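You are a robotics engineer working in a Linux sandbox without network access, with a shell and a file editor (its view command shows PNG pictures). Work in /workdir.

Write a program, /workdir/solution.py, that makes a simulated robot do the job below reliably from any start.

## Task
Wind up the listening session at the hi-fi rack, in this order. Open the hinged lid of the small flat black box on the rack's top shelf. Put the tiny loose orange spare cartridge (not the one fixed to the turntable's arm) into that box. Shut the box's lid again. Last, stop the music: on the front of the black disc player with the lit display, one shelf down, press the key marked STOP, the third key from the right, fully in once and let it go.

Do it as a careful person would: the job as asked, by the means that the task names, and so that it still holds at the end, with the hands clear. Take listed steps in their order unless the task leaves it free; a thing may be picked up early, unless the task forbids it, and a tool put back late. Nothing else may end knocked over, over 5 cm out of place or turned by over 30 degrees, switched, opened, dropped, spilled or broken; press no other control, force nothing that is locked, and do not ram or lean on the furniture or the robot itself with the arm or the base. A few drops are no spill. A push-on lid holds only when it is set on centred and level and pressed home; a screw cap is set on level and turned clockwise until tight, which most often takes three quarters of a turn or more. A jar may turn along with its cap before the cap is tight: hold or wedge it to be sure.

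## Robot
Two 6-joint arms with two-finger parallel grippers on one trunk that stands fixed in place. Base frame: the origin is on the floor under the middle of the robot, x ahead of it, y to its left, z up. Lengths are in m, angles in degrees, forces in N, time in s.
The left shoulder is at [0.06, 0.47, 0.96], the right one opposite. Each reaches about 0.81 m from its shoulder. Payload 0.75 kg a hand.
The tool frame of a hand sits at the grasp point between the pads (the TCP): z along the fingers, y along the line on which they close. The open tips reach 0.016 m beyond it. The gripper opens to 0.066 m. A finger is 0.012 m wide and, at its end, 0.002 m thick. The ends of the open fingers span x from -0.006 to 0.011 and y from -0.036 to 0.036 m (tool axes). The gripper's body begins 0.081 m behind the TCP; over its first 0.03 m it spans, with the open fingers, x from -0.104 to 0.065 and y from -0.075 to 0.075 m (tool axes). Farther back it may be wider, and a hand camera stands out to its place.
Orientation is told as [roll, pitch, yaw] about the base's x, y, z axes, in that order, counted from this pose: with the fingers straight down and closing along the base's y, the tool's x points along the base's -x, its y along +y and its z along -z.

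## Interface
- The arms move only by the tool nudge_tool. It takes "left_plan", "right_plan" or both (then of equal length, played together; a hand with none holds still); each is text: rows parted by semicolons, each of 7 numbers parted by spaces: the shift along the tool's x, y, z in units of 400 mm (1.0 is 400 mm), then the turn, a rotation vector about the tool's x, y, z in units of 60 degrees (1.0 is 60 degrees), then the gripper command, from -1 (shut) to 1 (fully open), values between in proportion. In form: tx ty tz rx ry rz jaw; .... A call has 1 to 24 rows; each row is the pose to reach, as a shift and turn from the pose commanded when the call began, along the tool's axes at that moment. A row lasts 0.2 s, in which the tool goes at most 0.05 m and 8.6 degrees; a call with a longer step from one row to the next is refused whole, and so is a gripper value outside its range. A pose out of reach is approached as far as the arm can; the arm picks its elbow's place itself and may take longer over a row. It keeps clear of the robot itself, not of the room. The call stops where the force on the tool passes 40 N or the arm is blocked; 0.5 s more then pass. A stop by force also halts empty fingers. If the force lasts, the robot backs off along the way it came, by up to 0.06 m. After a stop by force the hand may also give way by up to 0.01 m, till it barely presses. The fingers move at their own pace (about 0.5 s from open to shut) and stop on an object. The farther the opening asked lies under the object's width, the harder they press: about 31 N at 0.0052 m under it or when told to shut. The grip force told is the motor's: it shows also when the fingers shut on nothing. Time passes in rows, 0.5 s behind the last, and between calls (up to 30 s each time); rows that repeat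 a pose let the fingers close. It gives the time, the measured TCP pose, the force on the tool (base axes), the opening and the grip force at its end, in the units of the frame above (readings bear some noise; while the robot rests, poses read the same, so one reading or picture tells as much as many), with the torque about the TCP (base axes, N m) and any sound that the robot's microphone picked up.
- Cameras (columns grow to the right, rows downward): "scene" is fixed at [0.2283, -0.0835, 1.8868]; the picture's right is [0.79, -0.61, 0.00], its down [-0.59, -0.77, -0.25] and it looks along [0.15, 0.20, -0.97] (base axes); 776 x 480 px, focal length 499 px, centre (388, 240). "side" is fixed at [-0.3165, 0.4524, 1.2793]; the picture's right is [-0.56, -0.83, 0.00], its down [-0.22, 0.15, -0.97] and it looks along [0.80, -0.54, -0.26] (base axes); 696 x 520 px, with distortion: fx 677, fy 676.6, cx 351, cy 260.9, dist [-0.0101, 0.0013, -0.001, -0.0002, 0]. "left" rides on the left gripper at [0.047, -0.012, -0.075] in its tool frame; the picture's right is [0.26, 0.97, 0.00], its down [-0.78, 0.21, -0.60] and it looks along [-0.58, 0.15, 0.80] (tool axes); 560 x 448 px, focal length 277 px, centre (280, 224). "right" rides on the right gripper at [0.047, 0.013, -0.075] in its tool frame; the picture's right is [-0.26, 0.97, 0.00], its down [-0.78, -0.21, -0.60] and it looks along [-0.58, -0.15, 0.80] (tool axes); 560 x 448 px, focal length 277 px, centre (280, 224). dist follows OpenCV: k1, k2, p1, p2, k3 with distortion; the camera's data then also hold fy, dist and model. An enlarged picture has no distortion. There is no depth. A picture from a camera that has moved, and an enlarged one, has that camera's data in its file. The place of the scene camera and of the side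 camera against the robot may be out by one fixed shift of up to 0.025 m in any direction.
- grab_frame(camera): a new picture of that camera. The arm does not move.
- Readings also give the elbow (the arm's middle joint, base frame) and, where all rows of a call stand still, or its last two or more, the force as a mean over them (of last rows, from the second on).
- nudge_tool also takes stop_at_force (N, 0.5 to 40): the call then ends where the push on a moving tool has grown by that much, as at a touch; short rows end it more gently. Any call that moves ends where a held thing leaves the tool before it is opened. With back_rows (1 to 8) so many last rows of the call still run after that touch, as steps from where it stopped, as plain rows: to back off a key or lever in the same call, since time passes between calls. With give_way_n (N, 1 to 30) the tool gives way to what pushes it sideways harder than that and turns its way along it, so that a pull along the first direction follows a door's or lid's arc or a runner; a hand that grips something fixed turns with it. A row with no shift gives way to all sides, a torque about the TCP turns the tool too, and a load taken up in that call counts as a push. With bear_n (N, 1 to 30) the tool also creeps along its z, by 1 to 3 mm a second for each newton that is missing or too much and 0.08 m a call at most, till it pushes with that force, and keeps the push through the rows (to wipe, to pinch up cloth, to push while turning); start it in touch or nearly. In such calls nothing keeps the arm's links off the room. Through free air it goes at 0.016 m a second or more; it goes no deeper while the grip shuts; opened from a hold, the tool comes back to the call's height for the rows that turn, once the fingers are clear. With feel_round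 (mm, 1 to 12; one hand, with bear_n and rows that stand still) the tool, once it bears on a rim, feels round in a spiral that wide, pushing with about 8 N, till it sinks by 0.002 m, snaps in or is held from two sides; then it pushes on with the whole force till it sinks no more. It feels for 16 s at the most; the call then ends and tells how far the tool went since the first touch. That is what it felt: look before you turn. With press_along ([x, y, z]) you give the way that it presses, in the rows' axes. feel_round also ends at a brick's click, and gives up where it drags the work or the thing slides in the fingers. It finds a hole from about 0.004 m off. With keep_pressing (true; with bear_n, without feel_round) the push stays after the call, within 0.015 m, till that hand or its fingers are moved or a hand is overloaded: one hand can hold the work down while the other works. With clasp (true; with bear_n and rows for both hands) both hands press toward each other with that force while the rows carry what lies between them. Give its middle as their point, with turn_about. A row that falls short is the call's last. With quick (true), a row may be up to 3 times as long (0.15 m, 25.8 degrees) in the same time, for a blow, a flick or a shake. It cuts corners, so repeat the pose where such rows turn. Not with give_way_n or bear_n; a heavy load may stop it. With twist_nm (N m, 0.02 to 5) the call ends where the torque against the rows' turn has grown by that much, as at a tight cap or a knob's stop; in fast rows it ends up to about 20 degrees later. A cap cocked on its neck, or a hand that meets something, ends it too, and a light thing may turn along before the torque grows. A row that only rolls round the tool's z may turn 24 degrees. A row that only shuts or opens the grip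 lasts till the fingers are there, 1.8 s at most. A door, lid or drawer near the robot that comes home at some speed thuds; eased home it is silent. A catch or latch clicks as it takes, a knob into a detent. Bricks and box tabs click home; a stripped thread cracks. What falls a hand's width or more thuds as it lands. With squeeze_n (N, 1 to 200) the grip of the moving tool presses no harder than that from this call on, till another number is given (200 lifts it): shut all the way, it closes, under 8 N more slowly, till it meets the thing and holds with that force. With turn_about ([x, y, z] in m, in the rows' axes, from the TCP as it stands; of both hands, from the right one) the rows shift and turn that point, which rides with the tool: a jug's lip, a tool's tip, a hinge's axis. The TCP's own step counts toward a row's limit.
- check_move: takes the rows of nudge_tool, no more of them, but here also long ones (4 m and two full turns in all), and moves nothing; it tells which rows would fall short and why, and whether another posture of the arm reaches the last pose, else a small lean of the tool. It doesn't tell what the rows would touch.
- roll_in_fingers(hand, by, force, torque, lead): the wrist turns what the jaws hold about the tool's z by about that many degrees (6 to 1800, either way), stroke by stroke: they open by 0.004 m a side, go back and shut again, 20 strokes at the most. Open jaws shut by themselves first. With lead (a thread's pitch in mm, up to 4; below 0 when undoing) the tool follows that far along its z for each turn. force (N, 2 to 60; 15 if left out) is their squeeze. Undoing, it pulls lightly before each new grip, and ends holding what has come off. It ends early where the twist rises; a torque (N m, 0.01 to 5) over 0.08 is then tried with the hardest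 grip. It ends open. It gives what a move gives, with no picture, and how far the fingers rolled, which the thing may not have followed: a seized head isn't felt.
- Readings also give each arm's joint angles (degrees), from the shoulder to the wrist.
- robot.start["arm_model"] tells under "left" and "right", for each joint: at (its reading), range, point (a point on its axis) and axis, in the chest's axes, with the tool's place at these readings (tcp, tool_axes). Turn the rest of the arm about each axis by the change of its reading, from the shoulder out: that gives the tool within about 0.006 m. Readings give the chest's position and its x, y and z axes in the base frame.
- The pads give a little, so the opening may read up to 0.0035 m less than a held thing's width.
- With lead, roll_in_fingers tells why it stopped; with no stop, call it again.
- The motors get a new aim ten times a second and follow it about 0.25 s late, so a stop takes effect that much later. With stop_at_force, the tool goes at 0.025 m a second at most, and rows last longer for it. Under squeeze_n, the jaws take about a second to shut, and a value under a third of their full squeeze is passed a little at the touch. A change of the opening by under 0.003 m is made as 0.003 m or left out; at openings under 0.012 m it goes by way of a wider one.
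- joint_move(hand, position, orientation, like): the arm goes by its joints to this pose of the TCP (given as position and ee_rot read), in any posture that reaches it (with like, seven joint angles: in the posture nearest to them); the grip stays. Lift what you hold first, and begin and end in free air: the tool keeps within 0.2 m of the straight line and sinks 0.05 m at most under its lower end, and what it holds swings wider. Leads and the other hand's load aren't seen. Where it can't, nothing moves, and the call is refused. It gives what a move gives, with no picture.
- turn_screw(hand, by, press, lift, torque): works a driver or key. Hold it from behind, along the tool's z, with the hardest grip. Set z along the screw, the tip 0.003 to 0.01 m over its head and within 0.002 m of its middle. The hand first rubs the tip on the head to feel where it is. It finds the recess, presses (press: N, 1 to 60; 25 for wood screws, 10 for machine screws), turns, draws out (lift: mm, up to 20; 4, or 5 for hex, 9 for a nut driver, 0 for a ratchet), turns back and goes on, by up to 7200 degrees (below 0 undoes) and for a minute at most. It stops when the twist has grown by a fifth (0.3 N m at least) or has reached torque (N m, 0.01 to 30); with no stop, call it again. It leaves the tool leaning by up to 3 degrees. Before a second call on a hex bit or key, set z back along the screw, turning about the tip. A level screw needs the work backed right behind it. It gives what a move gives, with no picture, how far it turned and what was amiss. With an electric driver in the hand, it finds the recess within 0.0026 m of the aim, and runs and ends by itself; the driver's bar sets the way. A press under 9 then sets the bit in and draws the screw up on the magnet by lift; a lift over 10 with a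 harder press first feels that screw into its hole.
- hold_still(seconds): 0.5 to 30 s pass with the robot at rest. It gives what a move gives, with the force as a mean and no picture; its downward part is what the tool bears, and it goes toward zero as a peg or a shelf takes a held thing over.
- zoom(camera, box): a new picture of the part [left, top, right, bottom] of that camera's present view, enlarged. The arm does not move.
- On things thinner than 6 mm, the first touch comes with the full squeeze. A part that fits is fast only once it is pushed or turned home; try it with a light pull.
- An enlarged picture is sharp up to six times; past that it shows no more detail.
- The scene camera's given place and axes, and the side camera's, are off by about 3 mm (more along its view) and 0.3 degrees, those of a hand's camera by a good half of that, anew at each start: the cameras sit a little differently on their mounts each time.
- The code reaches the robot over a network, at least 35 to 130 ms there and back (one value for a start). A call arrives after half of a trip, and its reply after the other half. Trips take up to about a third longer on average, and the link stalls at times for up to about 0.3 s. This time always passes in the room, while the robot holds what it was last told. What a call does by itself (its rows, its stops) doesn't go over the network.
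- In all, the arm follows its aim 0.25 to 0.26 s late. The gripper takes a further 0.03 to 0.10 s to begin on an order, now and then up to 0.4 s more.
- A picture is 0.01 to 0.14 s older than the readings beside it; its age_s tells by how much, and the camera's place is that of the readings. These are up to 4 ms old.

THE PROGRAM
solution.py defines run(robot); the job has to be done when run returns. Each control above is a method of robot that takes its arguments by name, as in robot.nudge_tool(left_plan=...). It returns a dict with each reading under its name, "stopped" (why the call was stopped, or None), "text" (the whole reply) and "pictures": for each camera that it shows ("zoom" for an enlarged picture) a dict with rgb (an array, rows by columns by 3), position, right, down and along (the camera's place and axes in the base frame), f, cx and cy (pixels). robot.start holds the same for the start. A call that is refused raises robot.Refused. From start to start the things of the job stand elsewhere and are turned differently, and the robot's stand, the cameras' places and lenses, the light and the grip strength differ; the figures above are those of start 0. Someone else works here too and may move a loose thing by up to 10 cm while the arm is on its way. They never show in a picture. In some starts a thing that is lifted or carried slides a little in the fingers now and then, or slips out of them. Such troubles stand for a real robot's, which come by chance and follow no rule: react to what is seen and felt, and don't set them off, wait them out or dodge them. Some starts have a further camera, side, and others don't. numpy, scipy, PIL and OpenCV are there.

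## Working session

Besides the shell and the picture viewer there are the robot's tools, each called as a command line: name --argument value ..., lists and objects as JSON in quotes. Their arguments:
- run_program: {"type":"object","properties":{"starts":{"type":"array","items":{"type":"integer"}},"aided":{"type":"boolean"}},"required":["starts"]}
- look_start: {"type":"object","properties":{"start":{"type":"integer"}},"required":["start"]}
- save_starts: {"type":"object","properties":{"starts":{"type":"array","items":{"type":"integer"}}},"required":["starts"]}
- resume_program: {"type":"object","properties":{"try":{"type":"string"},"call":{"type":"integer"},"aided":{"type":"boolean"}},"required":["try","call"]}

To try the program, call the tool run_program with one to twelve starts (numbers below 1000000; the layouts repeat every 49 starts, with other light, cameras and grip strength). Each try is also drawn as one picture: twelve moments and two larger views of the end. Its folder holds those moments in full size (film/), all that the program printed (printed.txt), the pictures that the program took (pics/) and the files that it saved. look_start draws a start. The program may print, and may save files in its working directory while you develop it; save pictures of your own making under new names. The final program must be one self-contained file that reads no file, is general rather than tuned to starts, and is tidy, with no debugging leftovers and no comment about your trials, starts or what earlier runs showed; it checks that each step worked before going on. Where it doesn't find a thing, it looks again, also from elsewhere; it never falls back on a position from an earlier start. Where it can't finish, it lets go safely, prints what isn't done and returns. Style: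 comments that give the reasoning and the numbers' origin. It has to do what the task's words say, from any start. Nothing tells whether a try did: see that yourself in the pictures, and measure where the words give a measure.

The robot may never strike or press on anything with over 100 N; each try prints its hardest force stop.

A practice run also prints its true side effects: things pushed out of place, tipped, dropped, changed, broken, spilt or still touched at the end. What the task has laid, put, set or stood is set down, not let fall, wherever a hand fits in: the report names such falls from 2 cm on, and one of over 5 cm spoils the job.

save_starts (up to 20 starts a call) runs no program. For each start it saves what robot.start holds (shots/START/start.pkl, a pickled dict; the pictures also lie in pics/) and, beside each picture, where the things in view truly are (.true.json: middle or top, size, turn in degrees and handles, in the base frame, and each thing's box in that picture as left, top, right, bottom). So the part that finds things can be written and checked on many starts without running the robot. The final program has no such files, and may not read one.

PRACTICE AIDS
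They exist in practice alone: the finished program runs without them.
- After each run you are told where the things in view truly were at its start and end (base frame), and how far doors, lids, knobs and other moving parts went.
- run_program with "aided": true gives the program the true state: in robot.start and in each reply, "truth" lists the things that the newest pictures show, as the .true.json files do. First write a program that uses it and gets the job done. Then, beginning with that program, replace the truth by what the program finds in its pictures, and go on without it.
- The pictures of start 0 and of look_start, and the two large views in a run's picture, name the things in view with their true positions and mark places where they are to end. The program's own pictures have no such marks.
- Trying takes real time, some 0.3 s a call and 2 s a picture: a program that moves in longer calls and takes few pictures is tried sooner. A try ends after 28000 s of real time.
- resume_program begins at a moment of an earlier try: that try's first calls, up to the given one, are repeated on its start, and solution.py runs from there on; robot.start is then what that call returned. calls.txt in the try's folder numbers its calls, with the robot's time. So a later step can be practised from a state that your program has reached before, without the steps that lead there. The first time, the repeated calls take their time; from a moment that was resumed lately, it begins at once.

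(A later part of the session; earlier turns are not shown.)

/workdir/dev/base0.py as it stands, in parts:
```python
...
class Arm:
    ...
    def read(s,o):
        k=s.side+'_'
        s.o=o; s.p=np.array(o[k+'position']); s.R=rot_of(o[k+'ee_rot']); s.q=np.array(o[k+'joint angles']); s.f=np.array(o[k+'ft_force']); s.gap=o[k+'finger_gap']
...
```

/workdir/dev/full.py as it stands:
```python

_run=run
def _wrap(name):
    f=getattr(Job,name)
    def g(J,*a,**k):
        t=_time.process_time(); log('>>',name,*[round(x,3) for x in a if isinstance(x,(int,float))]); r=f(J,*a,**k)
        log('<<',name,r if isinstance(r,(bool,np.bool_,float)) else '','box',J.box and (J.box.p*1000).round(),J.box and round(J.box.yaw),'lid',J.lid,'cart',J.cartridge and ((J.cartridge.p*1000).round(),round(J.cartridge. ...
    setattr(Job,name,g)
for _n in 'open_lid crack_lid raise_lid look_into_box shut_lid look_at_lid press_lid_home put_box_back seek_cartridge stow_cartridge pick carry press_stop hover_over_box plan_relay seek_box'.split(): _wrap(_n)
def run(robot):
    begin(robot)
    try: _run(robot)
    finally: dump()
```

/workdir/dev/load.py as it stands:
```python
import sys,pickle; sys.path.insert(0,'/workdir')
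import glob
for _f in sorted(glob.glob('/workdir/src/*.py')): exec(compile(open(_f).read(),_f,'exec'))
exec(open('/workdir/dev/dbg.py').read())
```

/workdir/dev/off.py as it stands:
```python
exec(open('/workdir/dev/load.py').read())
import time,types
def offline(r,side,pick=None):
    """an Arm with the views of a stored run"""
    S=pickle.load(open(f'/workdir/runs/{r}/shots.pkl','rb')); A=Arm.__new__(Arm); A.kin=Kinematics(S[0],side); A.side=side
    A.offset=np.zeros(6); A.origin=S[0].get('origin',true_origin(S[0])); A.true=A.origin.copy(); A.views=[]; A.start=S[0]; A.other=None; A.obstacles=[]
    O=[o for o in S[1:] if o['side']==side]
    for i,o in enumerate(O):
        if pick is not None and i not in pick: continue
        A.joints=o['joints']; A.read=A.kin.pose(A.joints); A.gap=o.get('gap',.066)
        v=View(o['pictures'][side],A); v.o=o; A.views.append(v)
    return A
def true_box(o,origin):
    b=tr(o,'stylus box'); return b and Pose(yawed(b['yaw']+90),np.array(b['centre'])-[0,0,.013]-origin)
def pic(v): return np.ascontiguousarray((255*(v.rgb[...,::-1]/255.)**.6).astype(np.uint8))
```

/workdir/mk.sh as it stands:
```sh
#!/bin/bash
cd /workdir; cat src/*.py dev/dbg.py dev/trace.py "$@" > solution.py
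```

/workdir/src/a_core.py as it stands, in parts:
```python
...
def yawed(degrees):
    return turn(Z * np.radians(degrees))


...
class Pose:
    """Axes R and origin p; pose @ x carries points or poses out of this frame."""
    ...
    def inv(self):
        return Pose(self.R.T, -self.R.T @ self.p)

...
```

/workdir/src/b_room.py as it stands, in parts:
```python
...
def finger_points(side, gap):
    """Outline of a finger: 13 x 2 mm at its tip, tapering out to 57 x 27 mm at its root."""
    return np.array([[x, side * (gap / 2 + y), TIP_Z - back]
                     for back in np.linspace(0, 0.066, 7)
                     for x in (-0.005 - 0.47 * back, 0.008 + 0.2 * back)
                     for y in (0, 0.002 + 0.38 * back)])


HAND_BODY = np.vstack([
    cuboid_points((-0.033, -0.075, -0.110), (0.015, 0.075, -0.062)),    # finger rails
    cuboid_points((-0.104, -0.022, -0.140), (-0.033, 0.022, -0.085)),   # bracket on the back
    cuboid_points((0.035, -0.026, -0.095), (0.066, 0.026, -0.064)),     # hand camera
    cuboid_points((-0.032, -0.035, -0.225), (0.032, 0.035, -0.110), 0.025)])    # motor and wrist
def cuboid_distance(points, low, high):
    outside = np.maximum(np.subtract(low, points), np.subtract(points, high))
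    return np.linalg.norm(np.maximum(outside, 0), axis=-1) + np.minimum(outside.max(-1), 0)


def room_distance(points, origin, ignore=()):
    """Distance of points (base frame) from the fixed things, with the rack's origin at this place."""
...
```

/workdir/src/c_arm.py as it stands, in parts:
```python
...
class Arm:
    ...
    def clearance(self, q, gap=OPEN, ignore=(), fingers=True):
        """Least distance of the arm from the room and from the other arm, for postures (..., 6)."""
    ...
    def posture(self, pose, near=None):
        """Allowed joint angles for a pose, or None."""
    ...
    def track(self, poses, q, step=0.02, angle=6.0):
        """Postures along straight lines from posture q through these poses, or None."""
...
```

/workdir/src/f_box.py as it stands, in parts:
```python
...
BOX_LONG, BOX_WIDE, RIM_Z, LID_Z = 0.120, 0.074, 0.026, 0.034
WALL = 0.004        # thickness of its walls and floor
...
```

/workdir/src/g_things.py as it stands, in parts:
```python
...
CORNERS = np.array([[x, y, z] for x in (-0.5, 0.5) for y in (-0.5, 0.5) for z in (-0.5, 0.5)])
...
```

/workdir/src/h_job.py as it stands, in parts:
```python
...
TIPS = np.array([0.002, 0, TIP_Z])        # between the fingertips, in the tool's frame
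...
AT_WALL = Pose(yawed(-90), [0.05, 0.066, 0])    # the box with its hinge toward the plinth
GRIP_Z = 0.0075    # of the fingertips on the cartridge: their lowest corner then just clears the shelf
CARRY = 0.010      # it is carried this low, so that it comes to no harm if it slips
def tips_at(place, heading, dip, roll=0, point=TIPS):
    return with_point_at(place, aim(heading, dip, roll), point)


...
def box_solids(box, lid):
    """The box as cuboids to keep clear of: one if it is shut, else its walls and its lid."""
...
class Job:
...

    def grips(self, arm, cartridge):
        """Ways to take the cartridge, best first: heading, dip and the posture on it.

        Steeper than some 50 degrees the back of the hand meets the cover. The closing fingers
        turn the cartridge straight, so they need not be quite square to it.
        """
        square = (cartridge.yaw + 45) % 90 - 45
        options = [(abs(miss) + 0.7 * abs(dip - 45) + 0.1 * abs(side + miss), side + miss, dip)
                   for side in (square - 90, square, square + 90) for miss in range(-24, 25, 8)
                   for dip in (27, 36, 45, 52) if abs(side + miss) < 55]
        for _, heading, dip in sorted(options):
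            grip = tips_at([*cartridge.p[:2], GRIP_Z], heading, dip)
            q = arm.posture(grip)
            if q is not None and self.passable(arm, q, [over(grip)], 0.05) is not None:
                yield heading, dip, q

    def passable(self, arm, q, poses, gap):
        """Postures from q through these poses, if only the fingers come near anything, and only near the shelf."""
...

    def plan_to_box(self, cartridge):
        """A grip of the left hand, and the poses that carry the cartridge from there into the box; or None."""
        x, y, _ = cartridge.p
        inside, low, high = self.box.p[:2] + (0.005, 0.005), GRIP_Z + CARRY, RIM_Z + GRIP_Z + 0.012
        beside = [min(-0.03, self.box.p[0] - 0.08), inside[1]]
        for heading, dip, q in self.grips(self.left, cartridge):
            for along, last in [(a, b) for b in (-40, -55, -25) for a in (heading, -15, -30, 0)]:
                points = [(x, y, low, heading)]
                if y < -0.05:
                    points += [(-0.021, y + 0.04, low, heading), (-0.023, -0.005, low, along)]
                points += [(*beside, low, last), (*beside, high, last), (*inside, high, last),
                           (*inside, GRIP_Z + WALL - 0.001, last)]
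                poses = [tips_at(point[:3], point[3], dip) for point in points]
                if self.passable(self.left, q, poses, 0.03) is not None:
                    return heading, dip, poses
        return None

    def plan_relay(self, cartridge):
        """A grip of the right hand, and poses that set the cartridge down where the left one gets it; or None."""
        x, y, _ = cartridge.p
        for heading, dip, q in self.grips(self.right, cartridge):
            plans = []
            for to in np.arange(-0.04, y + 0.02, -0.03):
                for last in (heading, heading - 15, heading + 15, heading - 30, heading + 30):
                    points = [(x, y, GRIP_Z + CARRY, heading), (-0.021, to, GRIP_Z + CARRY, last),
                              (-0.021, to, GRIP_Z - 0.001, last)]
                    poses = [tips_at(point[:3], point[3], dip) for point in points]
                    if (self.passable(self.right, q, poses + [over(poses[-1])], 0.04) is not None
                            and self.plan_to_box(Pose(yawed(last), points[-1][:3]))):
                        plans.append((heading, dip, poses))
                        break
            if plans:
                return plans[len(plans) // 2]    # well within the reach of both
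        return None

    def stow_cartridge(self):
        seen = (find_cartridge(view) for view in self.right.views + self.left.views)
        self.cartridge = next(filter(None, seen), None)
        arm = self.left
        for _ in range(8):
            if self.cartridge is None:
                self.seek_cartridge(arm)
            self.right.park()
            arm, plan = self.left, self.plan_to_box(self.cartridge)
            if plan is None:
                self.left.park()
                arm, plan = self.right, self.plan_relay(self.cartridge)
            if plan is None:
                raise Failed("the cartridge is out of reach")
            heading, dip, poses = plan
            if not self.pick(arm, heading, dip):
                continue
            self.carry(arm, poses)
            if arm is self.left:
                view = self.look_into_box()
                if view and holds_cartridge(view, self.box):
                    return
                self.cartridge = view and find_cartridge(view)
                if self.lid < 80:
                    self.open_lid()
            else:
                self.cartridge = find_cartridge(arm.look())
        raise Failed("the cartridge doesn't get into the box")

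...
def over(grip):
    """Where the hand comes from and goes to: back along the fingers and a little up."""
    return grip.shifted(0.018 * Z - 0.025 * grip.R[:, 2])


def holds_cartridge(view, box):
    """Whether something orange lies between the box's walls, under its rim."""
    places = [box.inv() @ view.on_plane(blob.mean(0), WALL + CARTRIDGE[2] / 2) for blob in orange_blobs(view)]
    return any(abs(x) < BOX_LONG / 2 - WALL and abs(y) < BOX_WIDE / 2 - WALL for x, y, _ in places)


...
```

```bash
cd /workdir; cat > dev/e17.py <<'E'
exec(open('/workdir/dev/off.py').read())
box=Pose(AT_WALL.R,[.05,.069,0]); ob=box_solids(box,92); O=np.array([.478,.194,.886])
for gap in (0.040,0.028):
  for dip in (55,62,68):
    s=''
    for h in (-10,-20,-30,-45,-60,-75):
        best=(-1,)
        for dx in np.arange(-.004,.02,.003):
            for dy in np.arange(-.02,.025,.005):
                P=tips_at([.05+dx,.069+dy,WALL+.010],h,dip); pts=P@np.vstack([HAND_BODY]+[finger_points(k,gap) for k in(-1,1)])
                pts=np.vstack([pts,Pose(yawed(h),P@TIPS)@(CORNERS*([.022,.028,.015] if gap>.03 else [.032,.016,.015]))])
                c=min([cuboid_distance(b.inv()@pts,lo,hi).min() for b,lo,hi in ob]+[room_distance(pts+O,O,['shelf']).min()])
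                best=max(best,(c,dx,dy))
        s+='  h%d: %2d (%d,%d)'%(h,*np.round(np.array(best)*1000))
    print(gap,dip,s)
E
python3 dev/e17.py
```

```text
0.04 55   h-10:  6 (5,15)  h-20:  8 (5,10)  h-30:  8 (8,10)  h-45:  5 (8,10)  h-60:  3 (8,15)  h-75:  3 (5,20)
0.04 62   h-10:  5 (-1,15)  h-20:  6 (11,15)  h-30:  8 (8,10)  h-45:  4 (8,10)  h-60:  3 (5,20)  h-75:  4 (5,20)
0.04 68   h-10:  5 (14,20)  h-20:  6 (2,15)  h-30:  7 (5,15)  h-45:  5 (5,10)  h-60:  5 (2,20)  h-75:  5 (2,20)
0.028 55   h-10:  8 (5,20)  h-20:  8 (5,15)  h-30:  8 (5,15)  h-45:  8 (8,15)  h-60:  7 (8,15)  h-75:  8 (5,15)
0.028 62   h-10:  9 (5,20)  h-20:  9 (5,15)  h-30:  9 (5,15)  h-45:  8 (8,10)  h-60:  8 (5,15)  h-75:  8 (5,20)
0.028 68   h-10:  8 (2,20)  h-20:  8 (5,20)  h-30: 10 (5,15)  h-45:  9 (5,15)  h-60:  7 (5,20)  h-75:  8 (2,20)
```

```bash
cd /workdir; python3 - <<'E'
s=open('src/h_job.py').read()
a=s.index('    def grips('); b=s.index('    def stow_cartridge')
s=s[:a]+'''    def plan_to_box(self, cartridge):
        """A grip of the left hand, and the poses that carry the cartridge from there into the box; or None."""
        x, y, _ = cartridge.p
        low, high = GRIP_Z + CARRY, RIM_Z + 0.02
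        inside = self.box.p[:2] + (0.006, 0.012)    # leaves the slanting fingers most room between the walls
        beside = [min(-0.03, self.box.p[0] - 0.08), inside[1] - 0.01]
        for heading, dip, q in grips(self.left, cartridge):
            # Only a steeper hand fits into the box. Tilted by under 35 degrees, the cartridge settles flat.
            steep = [(h, d) for d in (62, 55, 68) for h in (-30, -20, -45) if d - dip < 35]
            free = [(h, d) for h in (15, 0, -15, -30, -45, -60) for d in (27, 36, 45, 55, 65, 72)]
            stations = [((x, y, low), None)]
            if y < -0.05:
                stations += [((-0.021, y + 0.04, low), None), ((-0.023, -0.005, low), free)]
            stations += [((*beside, low + 0.003), free), ((*beside, high), free), ((*inside, high), steep),
                         ((*inside, WALL + 0.009), None)]
            poses = find_way(self.left, q, (heading, dip), stations, set())
            if poses:
                return heading, dip, poses
        return None

    def plan_relay(self, cartridge):
        """A grip of the right hand, and poses that set the cartridge down where the left one gets it; or None."""
        x, y, _ = cartridge.p
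        for heading, dip, q in grips(self.right, cartridge):
            plans = []
            for to in np.arange(-0.04, y + 0.02, -0.025):
                ends = [(h, dip) for h in (0, 15, -15, 30)
                        if next(grips(self.left, Pose(yawed(h), [-0.021, to, 0])), None)]
                stations = [((x, y, GRIP_Z + CARRY), None), ((-0.021, to, GRIP_Z + CARRY), ends),
                            ((-0.021, to, GRIP_Z - 0.001), None)]
                poses = find_way(self.right, q, (heading, dip), stations, set())
                if poses:
                    plans.append((heading, dip, poses))
            if plans:
                return plans[len(plans) // 2]    # well within the reach of both
        return None

'''+s[b:]
s=s.replace('''def holds_cartridge''','''def passable(arm, q, poses, gap):
    """Postures from q through these poses, if nothing but the shelf under the fingers comes near; else None."""
    path = arm.track(poses, q)
    if path is None or arm.clearance(path, gap, ["shelf"]).min() < 0.004:
        return None
    return path if arm.clearance(path, fingers=False).min() > 0.007 else None


def grips(arm, cartridge):
    """Ways to take the cartridge, best first: heading, dip and the posture on it.

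    Steeper than some 50 degrees the back of the hand meets the cover. The closing fingers
    turn the cartridge straight, so they need not be quite square to it.
    """
    square = (cartridge.yaw + 45) % 90 - 45
    options = [(abs(miss) + 0.7 * abs(dip - 45) + 0.1 * abs(side + miss), side + miss, dip)
               for side in (square - 90, square, square + 90) for miss in range(-24, 25, 8)
               for dip in (27, 36, 45, 52) if abs(side + miss) < 55]
    for _, heading, dip in sorted(options):
        grip = tips_at([*cartridge.p[:2], GRIP_Z], heading, dip)
        q = arm.posture(grip)
        if q is not None and passable(arm, q, [grip, over(grip)], 0.05) is not None:
            yield heading, dip, q


def find_way(arm, q, angles, stations, dead_ends):
    """Poses through stations (a place of the fingertips, and its choice of heading and dip), or None.

    The hand turns as little as it can. A station without a choice keeps the angles.
    """
    if not stations:
        return []
    place, choices = stations[0]
    for choice in sorted([angles] if choices is None else choices, key=lambda c: np.hypot(*np.subtract(c, angles))):
        pose = tips_at(place, *choice)
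        if (len(stations), choice) in dead_ends or arm.posture(pose, q) is None:
            continue
        path = passable(arm, q, [pose], 0.03)
        if path is not None:
            rest = find_way(arm, path[-1], choice, stations[1:], dead_ends)
            if rest is not None:
                return [pose] + rest
            dead_ends.add((len(stations), choice))
    return None


def holds_cartridge''')
open('src/h_job.py','w').write(s)
E
./mk.sh dev/full.py; cat > fk.sh <<'E'
#!/bin/bash
# fk.sh starts... : kinematic dry run, two at a time
cd /workdir; export OMP_NUM_THREADS=1 OPENBLAS_NUM_THREADS=1
printf '%s\n' "$@" | xargs -P2 -I{} sh -c 'timeout 60 python3 dev/fake.py {} 2>&1 || echo {} timeout' | cut -c1-230
E
chmod +x fk.sh; ./fk.sh 0 1 2 3 5 6 8 12
```

```text
0 [0. 0.] cart -0.32 -73 rows 1083 room 10 stroke:894 r h17 d45 ->y-0.19 h15 l h15 d45 ->y0.08 h-20 Stopped, as the right arm can't follow its path. Not done: p 20s
1 [ 0.   -0.05] cart -0.32 -160 rows 1134 room 1 press_stop:1151 r h20 d45 ->y-0.17 h14 l h14 d45 ->y0.08 h-20 Stopped, as no free way for the right arm. Not done: press S 38s
2 [-0.1 -0.1] cart -0.27 0 rows 944 room 11 stroke:894 l h-23 d36 ->y0.08 h-30 Stopped, as no free way for the right arm. Not done: press S 25s
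3 [0.   0.05] cart -0.32 104 rows 1084 room 6 stroke:894 l h-2 d45 ->y0.08 h-20 Done. 22s
5 [-0.15  0.05] cart -0.27 0 rows 904 room 11 stroke:894 l h0 d45 ->y0.08 h-20 Stopped, as no free way for the right arm. Not done: press S 22s
6 [0.05 0.05] cart -0.31 91 rows 960 room 12 stroke:894 l h-7 d45 ->y0.08 h-20 Stopped, as the right arm can't follow its path. Not done: p 7s
12 [0. 0.] cart -0.37 -109 rows 1007 room 8 stroke:894 l h-34 d36 ->y0.08 h-20 Stopped, as the right arm can't follow its path. Not done: p 25s
8 [0. 0.] cart -0.35 69 rows 984 room 6 stroke:894 l h-28 d36 ->y0.08 h-20 Stopped, as the right arm can't follow its path. Not done: p 28s
```

```bash
cd /workdir && ls && wc -l src/*.py dev/*.py && cat src/a_core.py src/b_room.py
```

```text
dev
fk.sh
lib_dev.py
mk.sh
pics
runs
shots
solution.py
src
src_old
start0
tr.sh
   121 src/a_core.py
    65 src/b_room.py
   212 src/c_arm.py
    56 src/d_view.py
    79 src/e_survey.py
   143 src/f_box.py
    69 src/g_things.py
   488 src/h_job.py
    14 dev/aid.py
     8 dev/an1.py
    25 dev/an10.py
    12 dev/an11.py
    15 dev/an12.py
    38 dev/an13.py
    26 dev/an14.py
    13 dev/an15.py
    16 dev/an16.py
    20 dev/an2.py
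    16 dev/an3.py
    17 dev/an4.py
    47 dev/an5.py
    36 dev/an6.py
     9 dev/an7.py
    22 dev/an8.py
    21 dev/an9.py
   104 dev/base0.py
    14 dev/dbg.py
    14 dev/e1.py
    28 dev/e10.py
    39 dev/e11.py
    14 dev/e12.py
     8 dev/e13.py
    27 dev/e14.py
     5 dev/e15.py
    21 dev/e16.py
    15 dev/e17.py
    23 dev/e2.py
    21 dev/e3.py
    28 dev/e4.py
     6 dev/e5.py
    11 dev/e6.py
    18 dev/e7.py
    15 dev/e8.py
    15 dev/e9.py
    59 dev/fake.py
    13 dev/full.py
     4 dev/load.py
    12 dev/mont.py
    15 dev/off.py
    21 dev/p1.py
    29 dev/p2.py
    24 dev/p3.py
    14 dev/rect.py
    46 dev/trace.py
   161 dev/vis0.py
  2412 total
import cv2
import numpy as np
from scipy.optimize import least_squares
from scipy.spatial.transform import Rotation

# ---------------------------------------------------------------- geometry

X, Y, Z = np.eye(3)
FINGERS_DOWN = np.diag([-1.0, 1.0, -1.0])    # the tool's axes at roll = pitch = yaw = 0


class Failed(Exception):
    """A step could not be done."""


def turn(vector):
    return Rotation.from_rotvec(vector).as_matrix()


def turn_vector(matrix):
    return Rotation.from_matrix(matrix).as_rotvec()


def yawed(degrees):
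    return turn(Z * np.radians(degrees))


def wrap(degrees):
    return (degrees + 180) % 360 - 180


def aim(heading, dip, roll=0):
    """Tool axes with the fingers on this heading and dipped this far under level.

    At roll 0 the fingers close sideways and the hand camera is under them.
    """
    return yawed(heading) @ turn(Y * np.radians(dip - 90)) @ FINGERS_DOWN @ yawed(roll)


def nearest_rotation(matrix):
    u, _, v = np.linalg.svd(matrix)
    return u @ v


class Pose:
    """Axes R and origin p; pose @ x carries points or poses out of this frame."""

    def __init__(self, R, p):
        self.R, self.p = np.array(R, float), np.array(p, float)

    def __matmul__(self, other):
        if isinstance(other, Pose):
            return Pose(self.R @ other.R, self.R @ other.p + self.p)
        return np.asarray(other, float) @ self.R.T + self.p

    def inv(self):
        return Pose(self.R.T, -self.R.T @ self.p)

    def shifted(self, by):
        return Pose(self.R, self.p + by)

    def toward(self, other, share):
        step = turn_vector(self.R.T @ other.R) * share
        return Pose(self.R @ turn(step), self.p + (other.p - self.p) * share)

    def apart(self, other):
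        """Distance (m) and angle (degrees) to another pose."""
        angle = np.linalg.norm(turn_vector(self.R.T @ other.R))
        return np.linalg.norm(other.p - self.p), np.degrees(angle)

    @property
    def yaw(self):
        return np.degrees(np.arctan2(self.R[1, 0], self.R[0, 0]))


def with_point_at(place, R, point):
    """The tool pose with axes R that has this point of the tool at that place."""
    return Pose(R, np.asarray(place, float) - R @ point)


class Kinematics:
    """The six turning joints of one arm, from robot.start["arm_model"]."""

    def __init__(self, start, side):
        model = start["arm_model"][side]
        self.used = np.flatnonzero(np.linalg.norm(model["axis"], axis=1) > 0.5)
        chest = Pose(nearest_rotation(np.array(start["chest axes"]).T), start["chest position"])
        self.zero = np.radians(model["at"])[self.used]
        self.low, self.high = np.radians(model["range"])[self.used].T
        self.point = chest @ np.array(model["point"])[self.used]
        axis = np.array(model["axis"])[self.used] @ chest.R.T
        self.axis = axis / np.linalg.norm(axis, axis=1, keepdims=True)
        self.cross = np.array([np.cross(np.eye(3), a) for a in self.axis])
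        self.tool = chest @ Pose(nearest_rotation(np.array(model["tool_axes"]).T), model["tcp"])

    def chain(self, q):
        """Tool axes, tool place, joint places and joint axes for joint angles (..., 6)."""
        angle = (np.asarray(q) - self.zero)[..., None, None]
        steps = np.eye(3) + np.sin(angle) * self.cross + (1 - np.cos(angle)) * (self.cross @ self.cross)
        R, place, places, axes = np.eye(3), self.point[0], [], []
        for i, end in enumerate([*self.point[1:], self.tool.p]):
            R = R @ steps[..., i, :, :]
            places.append(np.broadcast_to(place, R.shape[:-1]))
            axes.append(R @ self.axis[i])
            place = place + R @ (end - self.point[i])
        return R @ self.tool.R, place, np.stack(places, -2), np.stack(axes, -2)

    def pose(self, q):
        return Pose(*self.chain(q)[:2])

    def solve(self, pose, q):
        """Joint angles for a pose, by damped Newton steps from q; None if there are none."""
        for _ in range(40):
            R, p, places, axes = self.chain(q)
            error = np.r_[pose.p - p, turn_vector(pose.R @ R.T)]
            if np.abs(error).max() < 1e-5:
                return q
            jacobian = np.c_[np.cross(axes, p - places), axes].T
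            step = jacobian.T @ np.linalg.solve(jacobian @ jacobian.T + 1e-6 * np.eye(6), error)
            q = q + step * min(1, 0.4 / np.abs(step).max())
        return None


# ---------------------------------------------------------------- the hand and the room
# All sizes were measured in camera pictures. The rack's frame has its origin on the top
# shelf under the turntable's front left corner, x toward the wall and y to the left.

SHELF_Z = 0.886            # the top shelf over the floor
SHELF_LEFT = 0.105         # its left edge
SHELF_RIGHT = -0.586
COVER_Z = 0.158            # top of the turntable's clear cover
OPEN = 0.066               # the gripper's full opening
TIP_Z = 0.016              # fingertips beyond the TCP


def shelf_front(y):
    """x of the shelves' hollow front edge."""
    return np.interp(np.abs(y + 0.24), [0, 0.10, 0.20, 0.25, 0.30, 0.35],
                     [-0.033, -0.038, -0.057, -0.077, -0.102, -0.102])


def cuboid_points(low, high, pitch=0.015):
    grid = np.meshgrid(*[np.linspace(a, b, int(np.ceil((b - a) / pitch)) + 1)
                         for a, b in zip(low, high)], indexing="ij")
    points = np.stack(grid, -1).reshape(-1, 3)
    return points[(np.isclose(points, low) | np.isclose(points, high)).any(1)]


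def finger_points(side, gap):
    """Outline of a finger: 13 x 2 mm at its tip, tapering out to 57 x 27 mm at its root."""
    return np.array([[x, side * (gap / 2 + y), TIP_Z - back]
                     for back in np.linspace(0, 0.066, 7)
                     for x in (-0.005 - 0.47 * back, 0.008 + 0.2 * back)
                     for y in (0, 0.002 + 0.38 * back)])


HAND_BODY = np.vstack([
    cuboid_points((-0.033, -0.075, -0.110), (0.015, 0.075, -0.062)),    # finger rails
    cuboid_points((-0.104, -0.022, -0.140), (-0.033, 0.022, -0.085)),   # bracket on the back
    cuboid_points((0.035, -0.026, -0.095), (0.066, 0.026, -0.064)),     # hand camera
    cuboid_points((-0.032, -0.035, -0.225), (0.032, 0.035, -0.110), 0.025)])    # motor and wrist


def cuboid_distance(points, low, high):
    outside = np.maximum(np.subtract(low, points), np.subtract(points, high))
    return np.linalg.norm(np.maximum(outside, 0), axis=-1) + np.minimum(outside.max(-1), 0)


def room_distance(points, origin, ignore=()):
    """Distance of points (base frame) from the fixed things, with the rack's origin at this place."""
    local = points - origin
    x, y, z = np.moveaxis(local, -1, 0)
    plan = np.maximum(shelf_front(y) - x, np.maximum(y - SHELF_LEFT, SHELF_RIGHT - y))
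    level = np.minimum(np.abs(z + 0.013) - 0.013, z + 0.225)    # top shelf; all from the next one down
    parts = {
        "shelf": np.hypot(np.maximum(plan, 0), np.maximum(level, 0)) + np.minimum(np.maximum(plan, level), 0),
        "pillars": np.hypot(np.hypot(x + 0.055, np.abs(y + 0.24) - 0.30), np.maximum(z + 0.04, 0)) - 0.036,
        "turntable's feet": cuboid_distance(local, (0.02, -0.46, 0), (0.38, -0.02, 0.033)),
        "plinth": cuboid_distance(local, (0, -0.48, 0.033), (0.40, 0, 0.080)),
        "cover": cuboid_distance(local, (0.0105, -0.4725, 0.080), (0.40, -0.0075, COVER_Z)),
        "player": cuboid_distance(local, (0.018, -0.46, -0.23), (0.36, -0.02, -0.118)),
        "fir cones on it": cuboid_distance(local, (0.04, -0.46, -0.118), (0.36, -0.02, -0.06)),
        "left speaker": cuboid_distance(local, (-0.12, 0.58, -1), (0.4, 1.1, 0.25)),
        "right speaker": cuboid_distance(local, (-0.07, -1.3, -1), (0.4, -0.86, 0.11)),
        "robot's table": cuboid_distance(points, (-1, -0.6, 0), (0.18, 0.6, 0.833))}
    return np.min([d for name, d in parts.items() if name not in ignore], axis=0)
```

```bash
cd /workdir && cat src/c_arm.py
```

```text
# ---------------------------------------------------------------- moving an arm

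# A joint comes to rest short of its aim by its sag and by its friction, the latter against the
# way it last moved (degrees, from commands against readings). Aiming that much further cancels it.
SAG = np.radians([0, -2.7, -0.7, 0, 0, 0])    # for each metre that the wrist is out from the shoulder
FRICTION = np.radians([0.13, 0.83, 0.43, 0.2, 0.27, 0.16])
FREE_AIR = 0.025    # clearance on the way from one place to another


class Arm:
    """One arm. Its poses are in the rack's frame, with the joint offsets that its camera found."""

    def __init__(self, robot, side):
        self.robot, self.side = robot, side
        self.kin = Kinematics(robot.start, side)
        self.offset = np.zeros(6)
        self.origin = np.zeros(3)    # of the rack, in the base frame, as this arm sees it
        self.views = []
        self.jaw = OPEN
        self.other = None
        self.obstacles = []          # loose things to keep clear of: (pose, low corner, high corner)
        self.random = np.random.default_rng(0)
        # Rows count from the commanded pose, which no reading tells. So the first move is one to a
        # given pose: beside the shoulder, higher than all the furniture, out of the scene camera's way.
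        self.commanded = Pose(aim(0, 80), [0.25, 0.48 if side == "left" else -0.48, 1.2])
        angles = Rotation.from_matrix(self.commanded.R @ FINGERS_DOWN).as_euler("xyz", degrees=True)
        self.take(robot.joint_move(hand=side, position=self.commanded.p.tolist(), orientation=angles.tolist(),
                                   like=list(robot.start[side + "_joint angles"])))
        self.rest = self.goal = self.joints
        self.way = np.zeros(6)       # in which each joint last moved, from -1 to 1
        self.trim = np.zeros(6)      # what is left of the lag near the present posture

    def take(self, reply):
        self.reply = reply
        R = Rotation.from_euler("xyz", reply[self.side + "_ee_rot"], degrees=True).as_matrix()
        self.read = Pose(R @ FINGERS_DOWN, reply[self.side + "_position"])
        rough = np.radians(reply[self.side + "_joint angles"])[self.kin.used]
        fine = self.kin.solve(self.read, rough)    # the pose is told more finely than the angles
        self.joints = rough if fine is None or np.abs(fine - rough).max() > 0.02 else fine
        self.gap, self.force = reply[self.side + "_finger_gap"], np.array(reply[self.side + "_ft_force"])

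    @property
    def q(self):
        return self.joints + self.offset

    @property
    def pose(self):
        return self.pose_at(self.q)

    def pose_at(self, q):
        return self.kin.pose(q).shifted(-self.origin)

    def look(self):
        self.views.append(View(self.robot.grab_frame(camera=self.side)["pictures"][self.side], self))
        return self.views[-1]

    def clearance(self, q, gap=OPEN, ignore=(), fingers=True):
        """Least distance of the arm from the room and from the other arm, for postures (..., 6)."""
        R, p, places, _ = self.kin.chain(q)
        hand = np.vstack([HAND_BODY] + [finger_points(side, gap) for side in (-1, 1) if fingers])
        points = np.concatenate([hand @ np.swapaxes(R, -1, -2) + p[..., None, :], link_points(places)], -2)
        radius = np.r_[np.zeros(len(hand)), np.full(points.shape[-2] - len(hand), 0.04)]
        distance = room_distance(points, self.origin, ignore)
        for pose, low, high in [] if "loose" in ignore else self.obstacles:
            distance = np.minimum(distance, cuboid_distance(pose.inv() @ (points - self.origin), low, high))
        if self.other:
            R, p, places, _ = self.other.kin.chain(self.other.q)
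            spine = np.vstack([link_points(places), np.linspace(places[4], p, 5)])
            near = np.linalg.norm(points[..., ::5, None, :] - spine, axis=-1).min(-1) - 0.11
            distance[..., ::5] = np.minimum(distance[..., ::5], near)
        return (distance - radius).min(-1)

    def allowed(self, q):
        """Inside the joints' ranges, the elbow bent, and away from the straight wrist, where it flips."""
        read = q - self.offset
        inside = ((read > self.kin.low + 0.06) & (read < self.kin.high - 0.06)).all(-1)
        return inside & (read[..., 2] > np.radians(14)) & (read[..., 4] > np.radians(12))

    def posture(self, pose, near=None):
        """Allowed joint angles for a pose, or None."""
        pose = pose.shifted(self.origin)
        wrist = pose @ (-0.2 * Z) - self.kin.point[1]
        if np.linalg.norm(wrist) > 0.606:    # upper arm plus forearm
            return None
        base = np.arctan2(wrist[1], wrist[0])
        seeds = [self.q if near is None else near] + [[base, 0.2, 1.5, a, 1.0, -a] for a in (0, 1.5, -1.5)]
        for seed in seeds:
            q = self.kin.solve(pose, np.array(seed))
            if q is not None:
                if q[4] < 0:    # the wrist's other solution
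                    q = q * [1, 1, 1, 1, -1, 1] + [0, 0, 0, np.pi, 0, np.pi]
                q = (q + np.pi) % (2 * np.pi) - np.pi
                if self.allowed(q):
                    return q
        return None

    def track(self, poses, q, step=0.02, angle=6.0):
        """Postures along straight lines from posture q through these poses, or None."""
        last, path = self.pose_at(q), []
        for pose in poses:
            length, swing = last.apart(pose)
            count = int(max(length / step, swing / angle)) + 1
            for i in range(1, count + 1):
                before, q = q, self.kin.solve(last.toward(pose, i / count).shifted(self.origin), q)
                if q is None or not self.allowed(q) or np.abs(q - before).max() > 0.5:
                    return None
                path.append(q)
            last = pose

    def slide(self, poses, step=0.02, angle=6.0, **options):
        """Move in straight lines through these poses."""
        path = self.track(poses, self.goal + self.offset, step, angle)
        if path is None:
            raise Failed(f"the {self.side} arm can't follow its path")
        return self.follow(path, **options)

    def route(self, goal):
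        """Postures through free air to the goal: direct, or by way of one or two random ones."""
        start = self.goal + self.offset
        ends = np.minimum(self.clearance(np.array([start, goal])) - 0.003, FREE_AIR)

        def free(path):    # close to either end, as much room as there is at that end is enough
            need = np.min([room + 0.03 * np.abs(path - end).max(1) for room, end in zip(ends, (start, goal))], 0)
            inner = np.abs(path - start).max(1) > 0.15
            return self.allowed(path[inner]).all() and (self.clearance(path) >= np.minimum(need, FREE_AIR)).all()

        if free(joint_line(start, goal)):
            return joint_line(start, goal)
        trees = [[(start, [start])], [(goal, [goal])]]
        for attempt in range(1500):
            middle = start + (goal - start) * self.random.random()
            via = middle + self.random.normal(0, 0.15 + attempt / 1500, 6) - [0, 0.15, 0, 0, 0, 0]
            if not self.allowed(via) or self.clearance(via) < FREE_AIR:
                continue
            joined = []
            for tree in trees:
                node, way = min(tree, key=lambda item: np.abs(item[0] - via).sum())
                if free(joint_line(node, via)):
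                    tree.append((via, way + [via]))
                    joined.append(way + [via])
            if len(joined) == 2:
                way = joined[0] + joined[1][-2::-1]
                return np.vstack([joint_line(a, b) for a, b in zip(way, way[1:])])
        raise Failed(f"no free way for the {self.side} arm")

    def go(self, goal, **options):
        """Move through free air to a posture or a pose."""
        if isinstance(goal, Pose):
            goal = self.posture(goal)
        if goal is None:
            raise Failed(f"a pose is out of the {self.side} arm's reach")
        self.trim = np.zeros(6)
        return self.follow(self.route(goal), **options)

    def true_up(self):
        """In free air: let the moves that follow make up for what the joints are now off their goal."""
        self.trim = np.clip(self.trim + self.goal - self.joints, -0.01, 0.01)

    def ease(self):
        """Start the next move from where the hand is, not from where it was pushing toward."""
        self.goal = self.joints

    def park(self):
        self.go(self.rest + self.offset)

    def follow(self, path, jaw=None, hold=1, **options):
        """Send postures as rows. Returns why a stop that was asked for came, else None."""
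        if jaw is not None:
            self.jaw = jaw
        rows, before = [], self.commanded
        for q in np.asarray(path) - self.offset:
            change, self.goal = q - self.goal, q
            self.way = self.way + (np.sign(change) - self.way) * np.clip(np.abs(change) / np.radians(0.08), 0, 1)
            places = self.kin.chain(q)[2]
            out = np.linalg.norm((places[4] - places[1])[:2])
            pose = self.kin.pose(q + SAG * out + FRICTION * self.way + self.trim)
            length, swing = before.apart(pose)
            count = int(max(length / 0.045, swing / 8.0)) + 1    # a row's limits, with a margin
            rows += [before.toward(pose, i / count) for i in range(1, count + 1)]
            before = pose
        return self.send(rows + rows[-1:] * hold, **options)

    def send(self, rows, **options):
        for first in range(0, len(rows), 24):
            part, back = rows[first:first + 24], self.commanded.inv()
            numbers = [[*(back @ pose.p) / 0.4, *np.degrees(turn_vector(back.R @ pose.R)) / 60,
                        2 * self.jaw / OPEN - 1] for pose in part]
            plan = "; ".join(" ".join(f"{value:.5f}" for value in row) for row in numbers)
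            self.take(self.robot.nudge_tool(**{self.side + "_plan": plan}, **options))
            self.commanded = part[-1]
            if self.reply["stopped"]:
                self.commanded, self.goal = self.read, self.joints
                return self.reply["stopped"]
        return None

    def set_jaw(self, gap, **options):
        self.jaw = gap
        return self.send([self.commanded] * 3, **options)


def joint_line(a, b):
    return np.linspace(a, b, int(np.abs(b - a).max() / 0.07) + 2)[1:]


def link_points(places):
    """Points along the upper arm and the forearm, from the places of the joints."""
    share = np.linspace(0, 1, 9)[:, None]
    shoulder, elbow, wrist = (places[..., None, i, :] for i in (1, 2, 4))
    return np.concatenate([shoulder + (elbow - shoulder) * share[4:], elbow + (wrist - elbow) * share[1:]], -2)
```

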